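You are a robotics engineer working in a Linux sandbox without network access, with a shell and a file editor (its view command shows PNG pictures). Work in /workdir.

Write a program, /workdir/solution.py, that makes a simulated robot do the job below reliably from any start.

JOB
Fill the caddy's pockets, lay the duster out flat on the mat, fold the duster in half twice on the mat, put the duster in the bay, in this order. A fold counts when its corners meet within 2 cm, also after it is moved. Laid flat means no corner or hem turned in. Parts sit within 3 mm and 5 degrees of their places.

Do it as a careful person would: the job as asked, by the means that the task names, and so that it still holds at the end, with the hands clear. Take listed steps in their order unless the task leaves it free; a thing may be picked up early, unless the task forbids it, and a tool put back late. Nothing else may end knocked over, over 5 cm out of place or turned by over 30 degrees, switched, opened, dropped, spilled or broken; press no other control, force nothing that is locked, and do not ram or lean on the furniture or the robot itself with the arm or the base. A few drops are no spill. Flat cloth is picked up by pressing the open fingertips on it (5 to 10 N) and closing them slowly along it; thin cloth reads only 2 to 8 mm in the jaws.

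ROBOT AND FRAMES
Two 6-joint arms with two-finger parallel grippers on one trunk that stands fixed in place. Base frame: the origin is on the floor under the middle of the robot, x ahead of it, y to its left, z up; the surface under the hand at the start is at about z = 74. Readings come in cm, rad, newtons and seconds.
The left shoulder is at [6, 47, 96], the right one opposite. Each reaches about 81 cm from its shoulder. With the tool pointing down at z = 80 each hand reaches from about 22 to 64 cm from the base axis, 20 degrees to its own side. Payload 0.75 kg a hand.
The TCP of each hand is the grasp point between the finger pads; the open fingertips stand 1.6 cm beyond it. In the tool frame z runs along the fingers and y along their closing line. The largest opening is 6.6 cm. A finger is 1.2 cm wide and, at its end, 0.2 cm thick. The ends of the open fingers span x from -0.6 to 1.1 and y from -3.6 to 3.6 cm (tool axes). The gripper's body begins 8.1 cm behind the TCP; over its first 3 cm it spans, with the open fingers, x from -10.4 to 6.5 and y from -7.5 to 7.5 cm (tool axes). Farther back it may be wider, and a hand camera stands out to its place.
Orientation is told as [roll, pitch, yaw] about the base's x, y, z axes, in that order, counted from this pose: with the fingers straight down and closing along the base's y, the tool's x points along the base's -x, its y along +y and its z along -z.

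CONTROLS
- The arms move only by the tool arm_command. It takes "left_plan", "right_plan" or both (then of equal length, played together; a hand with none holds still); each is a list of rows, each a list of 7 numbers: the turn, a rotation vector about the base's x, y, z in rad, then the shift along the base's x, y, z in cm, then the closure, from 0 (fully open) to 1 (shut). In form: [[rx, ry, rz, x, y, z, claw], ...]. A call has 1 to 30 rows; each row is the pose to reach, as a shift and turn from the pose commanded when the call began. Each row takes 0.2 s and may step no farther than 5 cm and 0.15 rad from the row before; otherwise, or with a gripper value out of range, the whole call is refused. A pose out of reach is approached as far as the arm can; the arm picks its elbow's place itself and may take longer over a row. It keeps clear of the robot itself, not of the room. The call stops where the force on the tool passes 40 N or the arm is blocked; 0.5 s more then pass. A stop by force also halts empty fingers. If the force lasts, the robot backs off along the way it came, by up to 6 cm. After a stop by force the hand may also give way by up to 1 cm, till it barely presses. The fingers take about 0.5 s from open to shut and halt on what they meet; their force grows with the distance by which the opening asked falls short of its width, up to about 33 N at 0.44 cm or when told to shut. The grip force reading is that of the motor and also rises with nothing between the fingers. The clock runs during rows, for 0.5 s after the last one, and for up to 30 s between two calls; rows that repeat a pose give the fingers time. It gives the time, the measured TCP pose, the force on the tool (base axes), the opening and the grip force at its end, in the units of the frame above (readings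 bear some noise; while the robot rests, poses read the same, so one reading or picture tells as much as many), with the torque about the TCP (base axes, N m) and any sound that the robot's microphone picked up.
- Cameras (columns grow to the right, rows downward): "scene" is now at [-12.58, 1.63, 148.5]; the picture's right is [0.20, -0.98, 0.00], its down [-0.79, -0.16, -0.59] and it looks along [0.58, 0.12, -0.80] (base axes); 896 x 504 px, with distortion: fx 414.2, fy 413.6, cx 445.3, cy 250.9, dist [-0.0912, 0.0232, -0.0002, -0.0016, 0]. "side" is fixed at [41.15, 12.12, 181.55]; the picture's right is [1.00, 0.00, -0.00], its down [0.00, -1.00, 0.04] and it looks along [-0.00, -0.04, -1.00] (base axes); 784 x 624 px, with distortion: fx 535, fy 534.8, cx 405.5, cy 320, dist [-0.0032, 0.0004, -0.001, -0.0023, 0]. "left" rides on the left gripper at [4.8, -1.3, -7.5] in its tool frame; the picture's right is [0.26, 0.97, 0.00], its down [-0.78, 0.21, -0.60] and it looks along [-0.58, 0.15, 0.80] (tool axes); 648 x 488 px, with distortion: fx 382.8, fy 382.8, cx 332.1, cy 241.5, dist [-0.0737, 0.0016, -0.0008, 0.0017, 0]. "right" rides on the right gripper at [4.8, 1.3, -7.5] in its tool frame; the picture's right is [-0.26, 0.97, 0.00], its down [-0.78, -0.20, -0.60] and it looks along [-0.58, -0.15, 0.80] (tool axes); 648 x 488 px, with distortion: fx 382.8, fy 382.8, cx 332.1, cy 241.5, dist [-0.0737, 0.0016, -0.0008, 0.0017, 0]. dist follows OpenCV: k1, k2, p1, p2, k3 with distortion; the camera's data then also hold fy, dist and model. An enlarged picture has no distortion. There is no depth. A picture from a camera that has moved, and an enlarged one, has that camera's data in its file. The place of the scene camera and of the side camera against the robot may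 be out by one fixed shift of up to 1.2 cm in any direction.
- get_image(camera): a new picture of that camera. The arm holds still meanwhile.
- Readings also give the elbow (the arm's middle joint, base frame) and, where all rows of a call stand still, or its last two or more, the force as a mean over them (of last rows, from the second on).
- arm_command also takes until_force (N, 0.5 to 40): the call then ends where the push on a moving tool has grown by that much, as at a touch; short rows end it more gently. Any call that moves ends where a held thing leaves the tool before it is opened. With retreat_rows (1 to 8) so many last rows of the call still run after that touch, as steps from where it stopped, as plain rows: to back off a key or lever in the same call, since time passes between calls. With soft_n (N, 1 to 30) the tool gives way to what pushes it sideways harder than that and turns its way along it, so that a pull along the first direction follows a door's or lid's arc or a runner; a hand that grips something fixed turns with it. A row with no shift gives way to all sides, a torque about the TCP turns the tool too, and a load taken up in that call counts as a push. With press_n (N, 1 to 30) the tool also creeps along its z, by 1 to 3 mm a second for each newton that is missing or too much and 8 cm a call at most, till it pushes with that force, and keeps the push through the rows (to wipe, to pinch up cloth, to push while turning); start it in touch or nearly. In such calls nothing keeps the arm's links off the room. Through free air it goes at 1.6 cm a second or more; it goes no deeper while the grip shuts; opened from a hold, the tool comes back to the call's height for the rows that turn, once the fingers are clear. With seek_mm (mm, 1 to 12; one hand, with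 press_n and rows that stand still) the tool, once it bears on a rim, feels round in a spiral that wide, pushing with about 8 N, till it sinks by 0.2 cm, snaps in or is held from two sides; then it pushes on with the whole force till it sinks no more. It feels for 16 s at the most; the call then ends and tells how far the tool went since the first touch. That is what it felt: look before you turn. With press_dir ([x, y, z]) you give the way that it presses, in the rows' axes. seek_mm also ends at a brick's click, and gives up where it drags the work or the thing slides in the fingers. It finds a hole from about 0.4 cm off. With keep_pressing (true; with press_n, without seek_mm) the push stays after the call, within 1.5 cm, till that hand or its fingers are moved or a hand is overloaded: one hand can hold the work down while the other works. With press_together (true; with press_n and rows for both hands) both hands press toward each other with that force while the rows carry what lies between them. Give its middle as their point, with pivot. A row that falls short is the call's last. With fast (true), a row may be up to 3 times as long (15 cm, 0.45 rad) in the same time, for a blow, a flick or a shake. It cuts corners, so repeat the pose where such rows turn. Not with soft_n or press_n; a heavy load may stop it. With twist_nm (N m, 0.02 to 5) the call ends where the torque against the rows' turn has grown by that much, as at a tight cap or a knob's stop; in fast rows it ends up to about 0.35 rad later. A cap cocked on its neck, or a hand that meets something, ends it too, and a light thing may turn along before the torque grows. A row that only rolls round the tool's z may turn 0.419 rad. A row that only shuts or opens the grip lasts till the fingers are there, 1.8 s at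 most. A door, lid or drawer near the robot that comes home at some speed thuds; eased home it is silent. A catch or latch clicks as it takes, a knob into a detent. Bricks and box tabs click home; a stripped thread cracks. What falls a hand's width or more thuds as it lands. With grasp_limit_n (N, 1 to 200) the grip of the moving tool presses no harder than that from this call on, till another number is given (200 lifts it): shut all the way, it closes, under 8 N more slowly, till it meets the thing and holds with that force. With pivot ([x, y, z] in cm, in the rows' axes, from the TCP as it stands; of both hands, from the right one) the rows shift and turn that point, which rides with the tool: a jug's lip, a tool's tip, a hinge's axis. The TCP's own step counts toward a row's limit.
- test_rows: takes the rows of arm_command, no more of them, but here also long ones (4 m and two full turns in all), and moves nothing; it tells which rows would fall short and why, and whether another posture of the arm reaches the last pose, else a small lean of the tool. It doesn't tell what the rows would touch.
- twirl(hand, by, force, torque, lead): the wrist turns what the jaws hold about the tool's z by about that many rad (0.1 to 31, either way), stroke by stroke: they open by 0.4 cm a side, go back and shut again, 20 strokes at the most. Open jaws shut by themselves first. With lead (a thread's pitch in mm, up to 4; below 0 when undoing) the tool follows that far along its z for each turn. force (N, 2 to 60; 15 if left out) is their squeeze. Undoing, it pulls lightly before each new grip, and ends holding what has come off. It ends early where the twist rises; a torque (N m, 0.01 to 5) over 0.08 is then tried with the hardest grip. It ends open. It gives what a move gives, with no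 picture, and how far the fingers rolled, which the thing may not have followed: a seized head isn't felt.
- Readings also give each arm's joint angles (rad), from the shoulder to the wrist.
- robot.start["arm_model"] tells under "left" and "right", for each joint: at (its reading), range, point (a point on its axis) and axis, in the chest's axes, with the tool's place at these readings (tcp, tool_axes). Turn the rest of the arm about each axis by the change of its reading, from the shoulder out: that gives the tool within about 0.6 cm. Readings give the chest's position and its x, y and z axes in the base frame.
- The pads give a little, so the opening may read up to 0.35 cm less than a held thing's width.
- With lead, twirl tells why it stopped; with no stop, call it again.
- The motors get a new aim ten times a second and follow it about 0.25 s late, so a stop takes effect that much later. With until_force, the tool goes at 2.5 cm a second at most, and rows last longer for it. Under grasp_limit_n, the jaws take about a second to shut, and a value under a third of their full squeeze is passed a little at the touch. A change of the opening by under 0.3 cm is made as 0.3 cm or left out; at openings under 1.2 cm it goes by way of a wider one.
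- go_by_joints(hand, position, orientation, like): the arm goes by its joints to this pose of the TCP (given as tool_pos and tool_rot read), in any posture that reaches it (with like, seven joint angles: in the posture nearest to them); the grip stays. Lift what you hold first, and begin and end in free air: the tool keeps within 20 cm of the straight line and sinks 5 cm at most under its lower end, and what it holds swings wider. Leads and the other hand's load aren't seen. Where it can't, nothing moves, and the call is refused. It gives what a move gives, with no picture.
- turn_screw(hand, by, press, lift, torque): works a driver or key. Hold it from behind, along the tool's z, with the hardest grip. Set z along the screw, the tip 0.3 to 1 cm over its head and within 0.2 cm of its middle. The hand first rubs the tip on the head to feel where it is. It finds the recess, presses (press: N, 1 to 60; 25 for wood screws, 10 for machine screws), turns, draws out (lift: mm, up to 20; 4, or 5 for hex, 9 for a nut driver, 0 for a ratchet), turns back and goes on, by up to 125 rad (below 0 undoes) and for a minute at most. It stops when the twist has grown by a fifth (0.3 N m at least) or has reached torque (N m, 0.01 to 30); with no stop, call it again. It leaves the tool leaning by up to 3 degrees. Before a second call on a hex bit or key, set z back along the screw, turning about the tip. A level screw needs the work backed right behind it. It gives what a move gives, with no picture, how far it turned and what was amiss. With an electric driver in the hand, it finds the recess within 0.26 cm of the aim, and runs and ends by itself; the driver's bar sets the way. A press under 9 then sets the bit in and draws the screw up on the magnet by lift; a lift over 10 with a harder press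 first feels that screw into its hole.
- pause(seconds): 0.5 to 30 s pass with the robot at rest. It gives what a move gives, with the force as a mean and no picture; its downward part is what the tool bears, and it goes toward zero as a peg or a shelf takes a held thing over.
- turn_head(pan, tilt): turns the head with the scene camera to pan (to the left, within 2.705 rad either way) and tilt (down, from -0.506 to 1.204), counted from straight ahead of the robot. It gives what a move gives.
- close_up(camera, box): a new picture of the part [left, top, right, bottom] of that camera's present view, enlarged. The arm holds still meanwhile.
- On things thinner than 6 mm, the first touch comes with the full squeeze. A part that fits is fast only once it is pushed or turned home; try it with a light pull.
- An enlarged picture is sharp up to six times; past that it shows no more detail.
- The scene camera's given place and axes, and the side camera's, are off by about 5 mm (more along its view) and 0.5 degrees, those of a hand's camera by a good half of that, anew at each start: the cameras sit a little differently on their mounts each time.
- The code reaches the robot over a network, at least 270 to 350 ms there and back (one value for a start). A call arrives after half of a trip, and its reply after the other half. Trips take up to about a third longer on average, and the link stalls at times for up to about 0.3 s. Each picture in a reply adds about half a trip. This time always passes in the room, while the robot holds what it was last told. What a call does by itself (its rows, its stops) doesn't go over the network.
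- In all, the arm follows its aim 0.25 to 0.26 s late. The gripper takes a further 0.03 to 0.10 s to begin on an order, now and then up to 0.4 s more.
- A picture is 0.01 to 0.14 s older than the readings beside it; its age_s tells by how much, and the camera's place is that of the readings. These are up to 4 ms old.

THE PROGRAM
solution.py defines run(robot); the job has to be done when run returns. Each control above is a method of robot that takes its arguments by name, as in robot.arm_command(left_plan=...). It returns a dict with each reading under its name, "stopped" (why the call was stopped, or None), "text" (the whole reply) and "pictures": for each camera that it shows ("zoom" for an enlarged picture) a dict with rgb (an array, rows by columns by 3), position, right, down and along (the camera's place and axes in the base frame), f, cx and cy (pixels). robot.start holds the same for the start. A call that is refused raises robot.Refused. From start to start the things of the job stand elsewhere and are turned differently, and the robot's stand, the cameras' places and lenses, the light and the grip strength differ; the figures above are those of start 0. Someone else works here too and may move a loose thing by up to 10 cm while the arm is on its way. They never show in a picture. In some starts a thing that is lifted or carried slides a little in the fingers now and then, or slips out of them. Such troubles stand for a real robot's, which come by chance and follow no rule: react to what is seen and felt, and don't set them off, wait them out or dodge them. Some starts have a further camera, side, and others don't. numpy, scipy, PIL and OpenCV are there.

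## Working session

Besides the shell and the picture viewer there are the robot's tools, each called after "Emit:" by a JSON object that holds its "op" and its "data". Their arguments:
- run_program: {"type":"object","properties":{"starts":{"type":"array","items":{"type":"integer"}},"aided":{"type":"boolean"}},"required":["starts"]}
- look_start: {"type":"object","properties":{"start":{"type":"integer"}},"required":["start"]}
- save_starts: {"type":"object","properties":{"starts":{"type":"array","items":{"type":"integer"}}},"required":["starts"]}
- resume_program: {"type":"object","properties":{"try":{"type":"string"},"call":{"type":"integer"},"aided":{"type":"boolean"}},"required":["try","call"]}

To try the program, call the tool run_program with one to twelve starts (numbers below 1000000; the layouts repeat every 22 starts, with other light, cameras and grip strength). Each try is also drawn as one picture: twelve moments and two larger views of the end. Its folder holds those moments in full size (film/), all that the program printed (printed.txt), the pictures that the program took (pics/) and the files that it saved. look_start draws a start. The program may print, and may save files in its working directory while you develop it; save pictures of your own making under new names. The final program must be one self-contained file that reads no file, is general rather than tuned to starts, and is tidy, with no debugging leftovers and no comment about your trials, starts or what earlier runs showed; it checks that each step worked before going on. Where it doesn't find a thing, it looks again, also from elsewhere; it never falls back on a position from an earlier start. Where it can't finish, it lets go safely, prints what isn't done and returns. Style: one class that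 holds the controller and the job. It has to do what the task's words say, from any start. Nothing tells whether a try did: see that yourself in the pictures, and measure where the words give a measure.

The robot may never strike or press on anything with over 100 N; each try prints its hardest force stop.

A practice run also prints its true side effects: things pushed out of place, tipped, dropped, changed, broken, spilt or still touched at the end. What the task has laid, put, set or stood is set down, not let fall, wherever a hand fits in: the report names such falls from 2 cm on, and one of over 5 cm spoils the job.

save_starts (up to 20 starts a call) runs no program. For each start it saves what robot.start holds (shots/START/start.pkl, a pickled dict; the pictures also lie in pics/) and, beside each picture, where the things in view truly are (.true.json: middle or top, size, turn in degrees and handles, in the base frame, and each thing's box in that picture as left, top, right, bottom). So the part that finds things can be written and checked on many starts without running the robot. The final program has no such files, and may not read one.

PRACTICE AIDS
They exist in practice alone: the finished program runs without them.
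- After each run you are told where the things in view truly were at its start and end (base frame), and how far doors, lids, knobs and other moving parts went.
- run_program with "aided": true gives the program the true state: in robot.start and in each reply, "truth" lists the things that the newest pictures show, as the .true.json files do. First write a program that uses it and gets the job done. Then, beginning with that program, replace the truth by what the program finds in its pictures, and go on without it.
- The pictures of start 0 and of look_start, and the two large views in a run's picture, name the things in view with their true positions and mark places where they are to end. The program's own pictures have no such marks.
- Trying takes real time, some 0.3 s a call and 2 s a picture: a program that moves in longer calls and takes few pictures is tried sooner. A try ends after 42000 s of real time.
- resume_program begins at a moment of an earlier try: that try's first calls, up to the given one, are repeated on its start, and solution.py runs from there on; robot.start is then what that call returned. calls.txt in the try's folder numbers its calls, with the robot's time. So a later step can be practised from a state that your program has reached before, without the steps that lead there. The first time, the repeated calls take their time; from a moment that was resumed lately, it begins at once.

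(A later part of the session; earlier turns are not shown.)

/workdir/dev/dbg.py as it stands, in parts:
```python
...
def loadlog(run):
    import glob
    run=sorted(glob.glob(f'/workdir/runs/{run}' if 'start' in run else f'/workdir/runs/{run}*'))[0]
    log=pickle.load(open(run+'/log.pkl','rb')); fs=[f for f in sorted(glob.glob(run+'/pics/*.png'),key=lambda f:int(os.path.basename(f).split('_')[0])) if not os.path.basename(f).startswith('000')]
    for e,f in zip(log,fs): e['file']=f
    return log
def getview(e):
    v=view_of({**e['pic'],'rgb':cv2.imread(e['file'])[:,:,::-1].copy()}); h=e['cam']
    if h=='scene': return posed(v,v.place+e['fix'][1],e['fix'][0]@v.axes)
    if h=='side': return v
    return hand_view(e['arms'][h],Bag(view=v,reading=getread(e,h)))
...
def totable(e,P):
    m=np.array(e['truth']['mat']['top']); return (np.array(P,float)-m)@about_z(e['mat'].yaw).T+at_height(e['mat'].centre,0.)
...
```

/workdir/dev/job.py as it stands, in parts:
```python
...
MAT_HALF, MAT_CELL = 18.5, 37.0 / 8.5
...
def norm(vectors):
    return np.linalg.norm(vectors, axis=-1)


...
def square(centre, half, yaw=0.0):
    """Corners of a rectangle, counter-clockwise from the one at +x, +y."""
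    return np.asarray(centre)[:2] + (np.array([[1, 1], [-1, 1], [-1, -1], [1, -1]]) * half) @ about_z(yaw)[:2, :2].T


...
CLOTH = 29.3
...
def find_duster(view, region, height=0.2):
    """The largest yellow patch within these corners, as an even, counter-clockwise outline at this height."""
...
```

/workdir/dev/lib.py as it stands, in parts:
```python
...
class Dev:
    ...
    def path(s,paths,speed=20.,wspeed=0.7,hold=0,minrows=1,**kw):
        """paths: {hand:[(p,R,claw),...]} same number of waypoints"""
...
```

```bash
cd /workdir; cat > /tmp/why.py <<'E'
import sys,glob; sys.path.insert(0,'/workdir/dev')
from dbg import *
for run in sorted(glob.glob('/workdir/runs/052*')):
    L=open(run+'/log.txt').read().split('\n'); nxt={}
    cur=None
    for l in L:
        if '] LOOK' in l: cur=int(l[1:].split('|')[0])
        elif cur and ('] PASS' in l or '] FOLD1' in l): nxt.setdefault(cur,l.split()[-1])
    prev='-'
    for e in loadlog(os.path.basename(run)):
        if e['tag']!='duster' or 'file' not in e: continue
        t=e['truth']['duster']; k=nxt.get(e['n'],'?')
        if t['lies_open']>.94:
            d=find_duster(getview(e),square(e['mat'].centre,[25,62])); s=d.shape; C=totable(e,t['own_corners']); o=[int(norm(C[:,:2]-c).argmin()) for c in s.corners]
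            off=np.abs((s.corners-e['mat'].centre)).max()-MAT_HALF
            print(run[-2:],e['n'],prev[:4],'>',k[:5],'open',t['lies_open'],'top %.1f'%(t['top_z']-74),'z',(C[o,2]-74).round(1),'d',norm(C[o,:2]-s.corners).round(1),'bl',s.blunt.round(1),'sd %.1f'%np.abs(s.sides-CLOTH).max(),'st %.1f sk %.2f off %.1f'%(s.stray,s.skew,off),o[0])
        prev=k
E
python3 /tmp/why.py | sed -E 's/ +/ /g'
```

```text
t0 450 hem > FOLD1 open 1.0 top 0.7 z [0.1 0.1 0.1 0.1] d [0.6 0.4 0.1 0.2] bl [0.7 0.4 0.1 0.3] sd 0.8 st 0.5 sk 0.02 off 0.0 1
t0 613 roug > hem open 0.98 top 1.1 z [0.2 0.1 0.1 0.1] d [0.4 0.1 0.2 0.4] bl [0.1 0.2 0.3 0.4] sd 0.5 st 0.8 sk 0.03 off 12.7 0
t0 630 hem > FOLD1 open 0.99 top 0.7 z [0.1 0.1 0.1 0.1] d [0.2 0.2 0.5 0.5] bl [0.3 0.1 0.2 0.7] sd 0.4 st 0.5 sk 0.01 off 0.1 0
t0 680 hem > ? open 0.99 top 0.7 z [0.2 0.1 0.1 0.2] d [0.4 0.8 0.4 0.4] bl [0.3 0.7 0.1 0.6] sd 0.3 st 0.6 sk 0.02 off 0.8 0
t1 200 roug > bend open 0.98 top 1.0 z [ 0.1 -2. 0.1 0.1] d [0.4 1.8 0.4 0.2] bl [0.6 1.6 0.1 0.2] sd 0.6 st 1.2 sk 0.06 off 10.5 0
t1 207 bend > hem open 0.98 top 1.0 z [ 0.1 -2. 0.1 0.1] d [0.4 1.8 0.4 0.2] bl [0.6 1.6 0.1 0.2] sd 0.6 st 1.2 sk 0.06 off 10.5 0
t1 393 hem > bend open 0.98 top 2.5 z [0.3 0.5 2.5 0.7] d [0.2 0.6 1. 0.4] bl [0.2 0.6 2. 0.3] sd 0.8 st 1.5 sk 0.07 off 1.8 1
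t1 406 bend > hem open 1.0 top 1.1 z [0.3 0.5 1.1 0.7] d [0.1 0.5 0.3 0.6] bl [0.2 0.4 0.6 0.3] sd 0.3 st 0.6 sk 0.03 off 1.8 1
t1 423 hem > turn open 0.98 top 0.9 z [0.5 0.5 0.1 0.1] d [0.1 0.2 0.4 0.6] bl [0.1 0.1 0.1 0.7] sd 0.3 st 0.6 sk 0.05 off 0.4 1
t1 457 hem > FOLD1 open 0.98 top 1.1 z [0.1 0.1 0.1 0.1] d [0.6 0.1 0.5 0.3] bl [0.8 0.1 0.5 0.4] sd 0.4 st 0.6 sk 0.07 off -0.4 2
t1 623 roug > turn open 0.97 top 1.7 z [0.1 0.9 0.7 0.1] d [0.8 0.3 0.5 2.6] bl [0.8 0.5 0.7 2.3] sd 0.4 st 1.6 sk 0.01 off 9.9 0
t1 662 hem > hem open 0.95 top 2.4 z [0.1 0.4 0.1 0.1] d [0.6 0.3 3.7 0.5] bl [0.7 0.3 2.7 0.6] sd 1.8 st 2.2 sk 0.12 off 3.3 1
10 206 turn > bend open 0.97 top 2.2 z [0.1 0.5 2.2 0.7] d [0.5 0.5 2. 1.4] bl [0.4 0.7 2.2 1. ] sd 0.9 st 1.5 sk 0.03 off 8.1 3
10 218 bend > turn open 1.0 top 1.1 z [0.1 0.5 0.9 0.6] d [0.4 0.4 1.1 0.7] bl [0.4 0.6 1.2 0.5] sd 1.0 st 0.7 sk 0.07 off 6.9 3
10 259 hem > bend open 0.98 top 1.3 z [0.1 0.1 0.1 0.1] d [0.7 1.7 0.2 0.3] bl [0.6 1.7 0.1 0.4] sd 0.3 st 1.4 sk 0.04 off -0.6 0
10 272 bend > hem open 0.99 top 1.3 z [0.2 0.1 0.1 0.1] d [0.7 1.1 0.1 0.4] bl [0.6 1.2 0.1 0.6] sd 0.2 st 1.0 sk 0.01 off 1.3 0
10 289 hem > FOLD1 open 1.0 top 0.8 z [0.2 0.1 0.1 0.1] d [0.5 0.4 0.6 0.4] bl [0.4 0.3 0.2 0.5] sd 0.4 st 0.6 sk 0.02 off -0.1 0
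10 508 roug > hem open 0.97 top 1.3 z [0.7 0.1 0.6 0.3] d [0.4 0.8 0.3 0.6] bl [0.2 0.7 0.5 0.5] sd 0.7 st 1.3 sk 0.04 off 6.5 2
10 689 roug > ? open 0.98 top 1.6 z [0.4 0.2 0.1 0.2] d [0.6 1.3 0.5 0.9] bl [0.1 1.3 0.3 0.9] sd 1.1 st 1.1 sk 0.07 off 10.3 0
13 192 roug > hem open 0.98 top 0.9 z [0.9 0.1 0.2 0.1] d [0.5 0.1 0.2 0.1] bl [0.3 0.1 0.4 0.1] sd 0.8 st 0.5 sk 0.07 off 6.6 2
13 210 hem > hem open 0.97 top 0.9 z [0.9 0.1 0.1 0.1] d [0.4 5.2 0.8 0.1] bl [0.4 2.9 0.3 0.3] sd 0.4 st 2.0 sk 0.05 off -0.8 2
13 233 hem > turn open 0.98 top 0.8 z [0.7 0.1 0.1 0.1] d [0.4 5.3 0.3 0.2] bl [0.4 2.8 0.1 0.4] sd 0.4 st 1.9 sk 0.04 off 3.0 2
13 282 hem > bend open 0.98 top 2.0 z [2. 0.1 0.2 0.1] d [4.3 0.1 0.4 0.1] bl [2.1 0.2 0.4 0.2] sd 0.3 st 1.5 sk 0.02 off -1.0 3
13 295 bend > turn open 1.0 top 1.4 z [1.4 0.1 0.2 0.1] d [2.9 0.1 0.3 0.1] bl [1.4 0.1 0.4 0.2] sd 0.3 st 0.9 sk 0.01 off -0.9 3
13 329 hem > bend open 0.99 top 1.6 z [0.5 0.1 0.1 0.1] d [0.6 4.7 0. 0.1] bl [0.8 2.7 0.1 0.2] sd 0.7 st 2.5 sk 0.06 off 1.2 2
13 337 bend > hem open 0.99 top 1.3 z [0.3 0.1 0.1 0.1] d [0.4 4.6 0.1 0.1] bl [0.7 2.4 0.2 0.3] sd 0.7 st 2.5 sk 0.05 off 2.8 2
13 352 hem > rough open 0.98 top 2.0 z [0.6 0.1 0.4 0.1] d [0.4 3.3 0.5 0.2] bl [0.4 2.3 0.6 0.3] sd 0.6 st 1.8 sk 0.05 off 2.3 2
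13 371 roug > turn open 0.98 top 1.6 z [0.3 0.1 0.1 0.2] d [0.5 3.2 0.4 0.2] bl [0.5 2.1 0.6 0.4] sd 0.2 st 1.5 sk 0.04 off 7.9 2
13 405 hem > FOLD1 open 1.0 top 1.7 z [1.7 0.2 0.1 1.1] d [1.8 0.4 0.1 0.7] bl [0.9 0.1 0.1 0.3] sd 0.5 st 0.6 sk 0.02 off -1.1 3
13 535 hem > hem open 0.97 top 1.5 z [0.1 0.1 0.1 0.4] d [0.4 0.2 3.3 0.3] bl [0.7 0.1 1.6 0.2] sd 1.0 st 1.3 sk 0.03 off -1.9 3
13 552 hem > turn open 0.99 top 1.0 z [0.1 0.1 0.1 0.4] d [3.1 0.2 0.6 0.2] bl [1.7 0.1 0.5 0.2] sd 0.4 st 1.3 sk 0.03 off -1.9 3
13 601 hem > bend open 0.98 top 2.8 z [0.1 1.5 0.2 2.8] d [0.4 2.6 0.3 1.5] bl [0.5 1.8 0.1 0.1] sd 0.5 st 1.3 sk 0.03 off 1.5 0
13 613 bend > hem open 0.99 top 2.9 z [0.1 1. 0.1 2.9] d [0.3 0.5 0.3 1.7] bl [0.5 0.8 0.2 0.1] sd 0.2 st 1.0 sk 0.03 off 2.2 0
13 631 hem > FOLD1 open 0.99 top 2.5 z [0.1 0.1 0.1 2.5] d [0.3 0.3 0.1 1.5] bl [0.5 0.4 0.1 0.2] sd 0.5 st 1.1 sk 0.02 off -1.9 0
14 282 hem > bend open 0.98 top 1.4 z [1.4 0.1 0.1 0.1] d [0.4 2.9 0.3 0.6] bl [0.2 1.4 0.3 0.7] sd 0.6 st 1.0 sk 0.04 off -2.1 0
14 289 bend > hem open 0.98 top 1.4 z [1.4 0.1 0.1 0.1] d [0.4 2.9 0.3 0.6] bl [0.2 1.4 0.3 0.7] sd 0.6 st 1.0 sk 0.04 off -2.1 0
14 312 hem > turn open 0.95 top 1.9 z [1.4 0.2 0.1 0.1] d [0.8 3.1 0.6 0.5] bl [0.5 1.3 0.7 0.7] sd 2.8 st 1.4 sk 0.18 off -1.3 0
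14 347 hem > FOLD1 open 0.97 top 1.6 z [1.6 0.1 0.3 0.9] d [2.9 0.8 0.4 0.3] bl [1. 0.3 0.3 0.3] sd 0.5 st 0.7 sk 0.03 off -2.2 3
14 392 roug > bend open 0.98 top 1.5 z [1.5 0.2 0.3 0.1] d [2.4 0.4 0.3 0.5] bl [1.3 0.3 0.5 0.2] sd 0.9 st 0.9 sk 0.03 off 1.5 3
14 405 bend > hem open 1.0 top 0.7 z [0.4 0.2 0.3 0.1] d [0.5 0.5 0.3 0.6] bl [0.6 0.4 0.4 0.1] sd 0.4 st 0.8 sk 0.02 off 2.3 3
14 423 hem > FOLD1 open 0.99 top 1.2 z [0.4 0.1 0.1 0.1] d [0.6 0.1 0.2 0.3] bl [0.5 0.2 0.4 0.1] sd 0.7 st 0.6 sk 0.02 off -0.3 3
14 463 roug > hem open 0.98 top 0.8 z [0.4 0.1 0.3 0.4] d [0.1 0.4 0.3 0.7] bl [0.1 0.4 0.6 0.5] sd 0.3 st 0.8 sk 0.01 off 0.8 3
14 508 hem > turn open 0.99 top 1.1 z [0.4 0.1 0.3 0.7] d [0.7 0.4 0.5 0.3] bl [0.5 0.3 0.6 0.2] sd 0.1 st 0.7 sk 0.02 off 1.5 3
14 526 turn > hem open 0.96 top 2.6 z [1. 0.4 0.1 0.6] d [0.4 6.2 1.2 0.6] bl [0.4 2.8 1.3 0.3] sd 2.6 st 2.3 sk 0.16 off 4.6 0
14 549 hem > bend open 0.97 top 1.4 z [0.1 0.1 0.4 0.6] d [0.6 4.5 0.2 0.7] bl [0.7 2.8 0.1 0.5] sd 1.1 st 2.1 sk 0.03 off -0.1 0
14 559 bend > hem open 0.97 top 1.4 z [0.1 0.1 0.4 0.6] d [0.6 4.5 0.2 0.7] bl [0.7 2.8 0.1 0.5] sd 1.1 st 2.1 sk 0.03 off -0.1 0
14 577 hem > bend open 0.99 top 1.3 z [0.1 0.1 0.1 0.6] d [0.6 3. 0.4 0.5] bl [0.8 1.6 0.1 0.4] sd 0.7 st 1.2 sk 0.02 off -3.3 0
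14 584 bend > turn open 0.99 top 1.3 z [0.1 0.1 0.1 0.6] d [0.6 3. 0.4 0.5] bl [0.8 1.6 0.1 0.4] sd 0.7 st 1.3 sk 0.02 off -3.2 0
14 631 hem > bend open 0.96 top 2.2 z [2.2 0.2 0.2 1.1] d [3.6 0.3 0.2 0.6] bl [1.6 0.4 0.1 0.4] sd 1.0 st 1.1 sk 0.06 off 4.0 3
14 644 bend > rough open 0.99 top 2.0 z [2. 0.4 0.1 1.1] d [2.1 0.1 0.8 0.3] bl [0.7 0.2 0.5 0.2] sd 0.8 st 0.6 sk 0.06 off 2.8 3
14 669 roug > bend open 0.96 top 1.4 z [0.1 0.3 0.1 0.5] d [2. 0.4 0.6 1.3] bl [1.5 0.6 0.6 1.1] sd 1.1 st 1.1 sk 0.02 off 6.2 3
14 682 bend > hem open 0.98 top 1.3 z [0.1 0.3 0.2 0.3] d [1.9 0.3 0.5 1.1] bl [2.1 0.5 0.5 1. ] sd 1.6 st 1.4 sk 0.07 off 5.3 3
14 700 hem > FOLD1 open 0.98 top 1.2 z [0.6 0.2 0.1 0.1] d [1.2 0.2 0.2 0.6] bl [1. 0.2 0.2 0.6] sd 0.6 st 0.7 sk 0.03 off -0.5 3
14 734 roug > hem open 0.97 top 1.4 z [0.1 0.5 0.1 0.6] d [2.4 0.3 0.2 0.8] bl [2.4 0.5 0.3 0.2] sd 1.0 st 1.6 sk 0.03 off 2.8 3
14 751 hem > ? open 0.99 top 0.8 z [0.1 0.1 0.2 0.6] d [5.4 0.6 0.6 0.1] bl [2.7 0.5 0.7 0. ] sd 0.3 st 2.0 sk 0.03 off -0.0 3
16 279 hem > hem open 0.96 top 1.9 z [0.1 0.1 0.3 0.1] d [0.2 2.3 1. 0.6] bl [0.4 1.2 1. 0.8] sd 2.5 st 1.2 sk 0.09 off -0.2 3
16 296 hem > bend open 0.98 top 1.6 z [0.1 0.1 0.1 0.1] d [0.3 2.8 0.2 0.6] bl [0.6 1.6 0.1 0.8] sd 0.5 st 1.1 sk 0.03 off -1.0 3
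16 304 bend > FOLD1 open 0.99 top 1.0 z [0.1 0.1 0.1 0.1] d [0.2 0.7 0.1 0.7] bl [0.5 0.5 0.1 0.8] sd 0.3 st 0.6 sk 0.03 off -0.7 3
16 369 hem > hem open 0.95 top 1.8 z [0.1 0.1 0.1 0.9] d [0.4 0.4 0.9 0.4] bl [0.5 0.4 1. 0.2] sd 1.3 st 1.6 sk 0.06 off -2.1 3
16 386 hem > FOLD1 open 0.96 top 1.6 z [0.1 0.1 0.3 0.8] d [0.2 1.2 0.1 0.5] bl [0.5 0.4 0.2 0.2] sd 1.0 st 0.9 sk 0.06 off -2.5 3
16 508 roug > hem open 0.99 top 1.1 z [0.3 0.1 0.6 0.1] d [0.5 0.4 0.5 0.1] bl [0.4 0.1 0.8 0.5] sd 0.7 st 0.5 sk 0.03 off 2.3 3
16 525 hem > hem open 0.96 top 1.3 z [0.7 0.1 0.5 0.1] d [0.4 1.5 0.6 0.5] bl [0.2 0.3 0.6 0.7] sd 1.3 st 1.3 sk 0.06 off -1.9 3
16 542 hem > turn open 0.95 top 1.9 z [0.1 0.3 0.5 0.1] d [9.1 0.5 0.4 0.4] bl [4.3 0.2 0.5 0.6] sd 1.4 st 3.0 sk 0.05 off -1.3 3
16 582 hem > hem open 0.95 top 1.7 z [1.3 0.1 0.1 0.1] d [0.9 1.7 0.7 0.5] bl [0.4 1.7 0.7 0.6] sd 3.1 st 1.9 sk 0.15 off 0.3 0
16 601 hem > FOLD1 open 0.95 top 1.3 z [1.1 0.1 0.6 0.1] d [0.6 0.7 0.6 0.2] bl [0.4 0.3 0.1 0.4] sd 0.7 st 0.7 sk 0.05 off -0.5 0
16 641 roug > hem open 0.99 top 0.8 z [0.6 0.2 0.4 0.1] d [0.2 0.6 0.3 0.4] bl [0.2 0.5 0.4 0.2] sd 0.4 st 0.5 sk 0.03 off 1.6 0
16 659 hem > hem open 0.97 top 1.1 z [0.6 0.2 0.1 0.1] d [0.3 0.8 0.6 0.2] bl [0.2 0.6 0.4 0. ] sd 1.3 st 0.5 sk 0.08 off -2.3 0
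16 682 hem > FOLD1 open 0.99 top 0.9 z [0.6 0.2 0.1 0.1] d [0.1 0.7 0.2 0. ] bl [0.1 0.4 0.1 0.2] sd 0.4 st 0.4 sk 0.05 off 0.0 0
t3 268 bend > turn open 0.98 top 1.1 z [0.1 0.1 0.4 0.1] d [3.4 0.1 0.4 0.3] bl [3.1 0.2 0.5 0.6] sd 0.4 st 2.1 sk 0.02 off 9.2 3
t3 301 hem > hem open 1.0 top 1.1 z [0.1 0.1 0.2 0.1] d [0.4 0.8 0.1 0.3] bl [0.5 0.9 0.1 0.3] sd 0.5 st 0.7 sk 0.04 off 0.4 0
t3 325 hem > turn open 0.99 top 1.1 z [0.3 0.1 0.9 0.1] d [0.5 0.8 0.5 0.3] bl [0.4 0.8 0.8 0.4] sd 0.4 st 0.9 sk 0.03 off 1.1 0
t3 432 roug > hem open 0.96 top 1.3 z [0.9 0.6 0.6 0.3] d [0.3 0.9 0.3 0.9] bl [0.1 0.4 0.1 1. ] sd 0.8 st 0.7 sk 0.06 off 8.0 2
t3 455 hem > hem open 1.0 top 1.1 z [0.8 0.9 0.5 0.3] d [0.3 0.3 0.4 0.6] bl [0.2 0.4 0.2 0.7] sd 0.6 st 0.5 sk 0.03 off 0.5 2
t3 479 hem > turn open 0.97 top 1.5 z [0.8 0.1 0.3 0.1] d [0.4 0.6 1.4 0.8] bl [0.2 0.6 0.8 0.9] sd 0.7 st 0.8 sk 0.05 off 2.2 2
t3 520 hem > hem open 0.95 top 1.9 z [0.6 0.1 0.1 0.1] d [0.8 1.6 1.2 0.8] bl [0.3 0.4 1.1 0.8] sd 1.4 st 1.5 sk 0.08 off 1.0 3
t3 538 hem > turn open 0.96 top 1.4 z [0.6 0.1 0.4 0.1] d [0.5 0.7 0.6 0.2] bl [0. 0.3 0.6 0.4] sd 1.1 st 0.4 sk 0.02 off 0.9 3
t3 581 hem > hem open 0.99 top 1.7 z [0.1 0.3 0.4 0.8] d [1. 0.2 0.7 0.8] bl [1.1 0. 0.4 0.4] sd 0.4 st 0.9 sk 0.01 off 0.6 2
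t3 600 hem > FOLD1 open 0.98 top 1.8 z [0.1 0.1 0.1 0.4] d [1. 0.2 0.3 1.1] bl [1.1 0.1 0.2 0.9] sd 0.4 st 1.0 sk 0.03 off -0.2 2
t5 183 roug > hem open 0.99 top 1.8 z [0.1 1. 0.1 0.1] d [0.9 0.1 0.3 0.5] bl [0.9 0.6 0.4 0.5] sd 0.3 st 0.9 sk 0.02 off 11.2 3
t5 201 hem > FOLD1 open 1.0 top 0.9 z [0.2 0.3 0.1 0.1] d [0.7 0.5 0.6 0.3] bl [0.7 0.3 0.4 0.4] sd 0.5 st 0.5 sk 0.01 off 0.0 3
t5 407 hem > hem open 0.97 top 1.5 z [0.1 0.5 0.6 0.1] d [0.9 1.1 1. 0.3] bl [1.1 0.9 1.1 0.2] sd 0.6 st 0.9 sk 0.04 off 1.4 1
t5 431 hem > turn open 1.0 top 1.5 z [0.1 0.5 0.8 0.1] d [1. 0.2 0.7 0.2] bl [1.1 0.1 1. 0.3] sd 0.4 st 1.0 sk 0.01 off 1.7 1
t5 468 hem > hem open 0.98 top 0.9 z [0.1 0.1 0.5 0.1] d [0.1 0.3 1.2 0.5] bl [0.4 0.4 0.7 0.8] sd 0.9 st 0.8 sk 0.03 off 3.2 0
t5 486 hem > bend open 0.97 top 1.7 z [0.1 0.1 0.1 0.1] d [0.2 2. 1.7 0.7] bl [0.5 1.9 1.6 1. ] sd 0.4 st 1.5 sk 0.02 off -0.5 0
t5 493 bend > turn open 0.98 top 1.7 z [0.1 0.1 0.1 0.1] d [0.1 2.1 1.4 0.8] bl [0.4 2.1 1.5 1. ] sd 0.4 st 1.6 sk 0.02 off 0.1 0
t5 526 hem > bend open 0.98 top 1.9 z [1. 0.2 0.1 0.4] d [1.6 0.6 2. 0.8] bl [0.6 0.5 1.7 0.5] sd 0.9 st 1.4 sk 0.05 off 0.3 1
t5 539 bend > rough open 0.98 top 1.8 z [0.9 0.3 0.1 0.4] d [1.7 0.7 1.8 0.8] bl [0.7 0.5 1.7 0.5] sd 0.8 st 1.2 sk 0.03 off 2.3 1
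t5 564 roug > hem open 0.95 top 1.7 z [0.1 0.1 0.1 0.1] d [0.5 6.8 0.7 1.3] bl [0.6 3.8 0.5 1.1] sd 0.5 st 3.1 sk 0.04 off 10.6 0
t5 634 roug > hem open 0.96 top 1.8 z [1.8 0.1 0.9 1.8] d [2.3 0.1 1.4 1.1] bl [1. 0.1 1.6 0.2] sd 1.5 st 1.1 sk 0.07 off 10.6 3
t5 651 hem > hem open 0.97 top 1.9 z [1.8 0.2 0.1 1.9] d [2.3 0.2 4.6 1.5] bl [0.8 0. 3.6 0.6] sd 0.4 st 2.6 sk 0.04 off 0.3 3
t5 690 roug > hem open 0.99 top 2.1 z [1.8 0.1 0.1 2.1] d [2.3 0.5 4.4 1.6] bl [1. 0.7 4. 0.5] sd 0.5 st 2.9 sk 0.04 off 12.7 3
t6 196 roug > bend open 0.97 top 2.0 z [2. 0.1 0.1 0.1] d [1.1 0.8 1.3 0.2] bl [0.2 0.8 1.4 0.4] sd 0.9 st 1.7 sk 0.07 off 10.2 3
t6 208 bend > hem open 0.99 top 2.0 z [2. 0.1 0.1 0.1] d [1.2 0.6 1.5 0.3] bl [0.3 0.7 1.7 0.3] sd 0.4 st 1.7 sk 0.01 off 11.5 3
t6 230 hem > hem open 0.99 top 1.7 z [1.7 0.1 0.6 0.3] d [0.7 0.6 0.2 0.6] bl [0.1 0.5 0.3 0.5] sd 0.8 st 1.2 sk 0.06 off -0.4 3
t6 253 hem > FOLD1 open 1.0 top 1.7 z [1.7 0.1 0.1 0.1] d [0.6 0.7 0.4 0.6] bl [0.1 0.1 0.2 0.6] sd 0.6 st 0.9 sk 0.05 off 0.1 3
t6 336 hem > FOLD1 open 0.98 top 1.3 z [0.1 0.3 0.1 0.1] d [0.1 0.2 0.7 0.6] bl [0.2 0.2 0.5 0.7] sd 0.4 st 0.6 sk 0.06 off -1.4 3
t6 387 roug > turn open 0.99 top 1.0 z [0.1 0.2 0.1 0.1] d [0.6 0.3 2.8 0.8] bl [0.4 0.4 1.9 0.5] sd 0.2 st 1.3 sk 0.02 off 4.9 3
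t6 427 hem > bend open 0.98 top 1.7 z [0.1 0.1 0.7 1.7] d [0.6 0.7 1.1 2.3] bl [0.8 0.4 1. 1.2] sd 0.2 st 0.8 sk 0.01 off 1.2 2
t6 440 bend > hem open 1.0 top 1.5 z [0.1 0.1 0.6 1.5] d [0.5 0.6 0.9 1.5] bl [0.6 0.3 0.8 0.8] sd 0.7 st 0.7 sk 0.04 off 1.0 2
t6 458 hem > FOLD1 open 1.0 top 1.9 z [0.1 0.1 0.1 1.9] d [0.5 0.5 0.7 1.6] bl [0.7 0.5 0.4 0.7] sd 0.5 st 0.5 sk 0.02 off -1.1 2
t6 492 roug > hem open 0.99 top 0.8 z [0.1 0.1 0.7 0.8] d [1. 0.4 0.3 0.6] bl [1. 0.5 0.6 0. ] sd 0.4 st 0.7 sk 0.03 off 5.1 2
t6 509 hem > FOLD1 open 0.99 top 0.9 z [0.1 0.1 0.6 0.9] d [0.8 0.2 1. 0.7] bl [0.8 0.2 0.6 0.3] sd 0.4 st 0.6 sk 0.03 off -1.1 2
t6 559 roug > hem open 0.99 top 1.1 z [0.1 0.1 1.1 0.7] d [0.6 0.8 0.6 0.4] bl [0.2 0.7 1. 0.3] sd 0.3 st 0.8 sk 0.03 off 4.9 2
t6 592 hem > FOLD1 open 0.98 top 1.5 z [0.1 0.1 0.2 0.8] d [0.6 0.2 0.3 0.5] bl [0.7 0.2 0.2 0.2] sd 1.0 st 0.5 sk 0.07 off -1.2 2
t6 641 roug > hem open 1.0 top 0.9 z [0.1 0.1 0.2 0.9] d [0.6 0.5 0.3 0.5] bl [0.4 0.2 0.3 0.4] sd 0.5 st 0.5 sk 0.02 off 4.8 2
t6 658 hem > FOLD1 open 0.98 top 1.1 z [0.1 0.1 1.1 0.9] d [0.4 0.6 0.1 0.4] bl [0.5 0.6 0.3 0.3] sd 0.6 st 0.5 sk 0.02 off -0.6 2
t7 325 roug > bend open 0.96 top 2.3 z [ 0.1 -3.8 2.3 0.2] d [0.6 2.6 3. 0.6] bl [0.8 1.6 2.4 0.5] sd 0.7 st 1.8 sk 0.03 off 7.7 0
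t7 379 roug > turn open 0.96 top 1.2 z [0.2 0.1 0.1 0.5] d [0.4 1. 0.4 0.6] bl [0.1 1.2 0.2 0.1] sd 1.2 st 1.0 sk 0.08 off 4.6 1
t7 419 hem > hem open 0.97 top 1.7 z [0.8 0.1 0.1 0.1] d [0.4 0.8 0.2 0. ] bl [0.1 0.8 0.3 0.2] sd 1.0 st 1.6 sk 0.06 off -0.3 0
t7 436 hem > turn open 0.99 top 0.8 z [0.6 0.7 0.1 0.1] d [0.5 0.7 0.1 0.2] bl [0.1 0.8 0.2 0.1] sd 0.4 st 0.5 sk 0.03 off 0.7 0
t7 477 hem > hem open 0.96 top 2.3 z [2.3 0.1 0.1 0.1] d [1.6 1. 0.5 0.3] bl [0.7 0.2 0.7 0.2] sd 1.0 st 1.1 sk 0.03 off 1.1 1
t7 493 hem > turn open 0.97 top 2.3 z [2.2 0.1 0.1 0.1] d [1.8 0.5 0.2 0.4] bl [0.7 0.2 0.1 0.1] sd 1.0 st 1.0 sk 0.03 off 0.9 1
t7 677 hem > hem open 0.97 top 1.1 z [0.1 0.6 0.1 0.1] d [0.4 0.2 0.5 0.4] bl [0.6 0.4 0.6 0.5] sd 0.6 st 0.5 sk 0.06 off 1.2 2
t7 694 hem > turn open 0.98 top 1.2 z [0.1 0.4 0.1 0.1] d [0.5 0.2 0.5 0.4] bl [0.7 0.4 0.5 0.6] sd 0.5 st 0.5 sk 0.06 off 1.5 2
t7 730 hem > hem open 0.99 top 1.0 z [0.1 0.6 0.5 0.8] d [0.5 0.4 0.2 0.8] bl [0.7 0.3 0.4 0.4] sd 0.5 st 0.6 sk 0.02 off 0.5 3
t7 748 hem > ? open 0.95 top 1.6 z [0.1 1.3 0.9 0.7] d [0.4 1.5 0.4 0.9] bl [0.6 0.6 0.6 0.6] sd 1.4 st 0.5 sk 0.07 off 0.0 3
t8 341 roug > hem open 0.97 top 1.3 z [0.4 1. 0.1 0.5] d [0.3 1.1 0.6 0.4] bl [0.3 0.2 0.6 0.5] sd 1.2 st 0.5 sk 0.04 off 7.3 3
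t8 359 hem > FOLD1 open 0.96 top 1.1 z [0.4 0.9 1.1 0.5] d [0.3 0.7 0.6 0.7] bl [0.2 0.1 0.3 0.6] sd 0.8 st 0.6 sk 0.06 off -0.2 3
t8 549 roug > bend open 0.98 top 1.4 z [0.1 0.1 0.1 0.1] d [3. 0.3 0.5 1.3] bl [1.9 0. 0.5 1.4] sd 0.1 st 1.3 sk 0.00 off 7.8 3
t8 557 bend > turn open 0.98 top 0.9 z [0.1 0.1 0.1 0.1] d [3. 0.3 0.4 0.8] bl [1.9 0.1 0.5 1. ] sd 0.2 st 1.3 sk 0.01 off 8.0 3
t8 602 hem > bend open 0.98 top 1.9 z [0.8 1.9 1.4 0.8] d [0.1 2.5 0.5 0.5] bl [0.2 1.9 0.8 0.4] sd 0.9 st 1.3 sk 0.06 off -0.1 0
t8 614 bend > hem open 0.98 top 1.6 z [0.9 1.6 1.5 0.9] d [0.1 1.3 0.5 0.4] bl [0.2 1.3 0.7 0.3] sd 0.7 st 0.8 sk 0.05 off 0.7 0
t8 631 hem > turn open 0.95 top 1.6 z [0.6 0.2 0.9 0.9] d [0.2 1.6 0.7 0.5] bl [0.1 1.5 0.9 0.3] sd 1.8 st 1.7 sk 0.09 off 0.7 0
t8 673 hem > hem open 0.97 top 1.3 z [0.6 0.5 0.3 0.1] d [0.8 0.8 0.2 0.7] bl [0.4 0.8 0.3 0.7] sd 0.2 st 0.8 sk 0.01 off 1.0 3
t8 691 hem > turn open 0.96 top 1.3 z [0.7 0.1 0.1 0.1] d [0.9 0.7 4.8 0.8] bl [0.4 0.3 2.8 0.9] sd 0.5 st 2.0 sk 0.03 off 0.8 3
t9 193 roug > hem open 0.98 top 1.2 z [0.1 0.1 0.1 0.1] d [0. 0.6 1.1 0.3] bl [0.4 0.3 1. 0.2] sd 0.5 st 0.9 sk 0.04 off 3.3 3
t9 210 hem > hem open 1.0 top 1.2 z [0.1 0.1 0.2 0.1] d [0. 0.9 0.7 0.2] bl [0.3 0.6 0.7 0.1] sd 0.7 st 0.8 sk 0.02 off 1.0 3
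t9 227 hem > FOLD1 open 1.0 top 0.7 z [0.1 0.5 0.2 0.1] d [0.2 0.6 0.1 0.2] bl [0.3 0.5 0.1 0.1] sd 0.4 st 0.4 sk 0.03 off -2.0 3
t9 318 hem > hem open 0.96 top 1.7 z [0.1 0.1 0.6 0.3] d [0.7 0.9 0.5 0.1] bl [0.9 0.4 0.6 0.1] sd 2.3 st 1.3 sk 0.11 off -0.0 3
t9 335 hem > turn open 0.95 top 1.7 z [0.1 0.1 0.5 0.2] d [0.7 1.5 0.7 0.1] bl [0.8 0.6 0.8 0.2] sd 2.3 st 0.9 sk 0.14 off -0.1 3
t9 369 hem > FOLD1 open 0.98 top 1.9 z [1.7 0.1 1.4 0.5] d [1.7 0.5 1.2 0.7] bl [0.4 0.6 0.5 0.7] sd 1.0 st 0.5 sk 0.05 off -1.0 0
t9 546 roug > hem open 0.99 top 1.4 z [1.3 0.1 1.4 0.4] d [0.8 0.3 0.8 0.2] bl [0.2 0.4 1. 0.1] sd 0.4 st 0.8 sk 0.02 off 2.2 3
t9 563 hem > FOLD1 open 1.0 top 1.3 z [1.3 0.1 0.4 0.3] d [0.7 0.2 0.4 0.2] bl [0.3 0.1 0.4 0.2] sd 0.5 st 0.5 sk 0.02 off 0.1 3
t9 726 roug > hem open 1.0 top 1.7 z [0.1 0.3 0.5 1.7] d [0.6 0.5 0.3 0.7] bl [0.8 0.6 0.4 0.2] sd 0.5 st 0.9 sk 0.03 off 2.7 0
t9 742 hem > hem open 0.97 top 1.8 z [0.1 0.9 1. 1.8] d [0.7 0.9 1.3 1. ] bl [1. 1.1 0.5 0.2] sd 0.9 st 0.8 sk 0.06 off 0.8 0
t9 759 hem > FOLD1 open 0.96 top 1.8 z [0.1 0.8 0.3 1.8] d [0.7 0.5 1.3 0.9] bl [0.9 0.6 0.5 0.1] sd 0.9 st 0.9 sk 0.06 off -0.5 0
```

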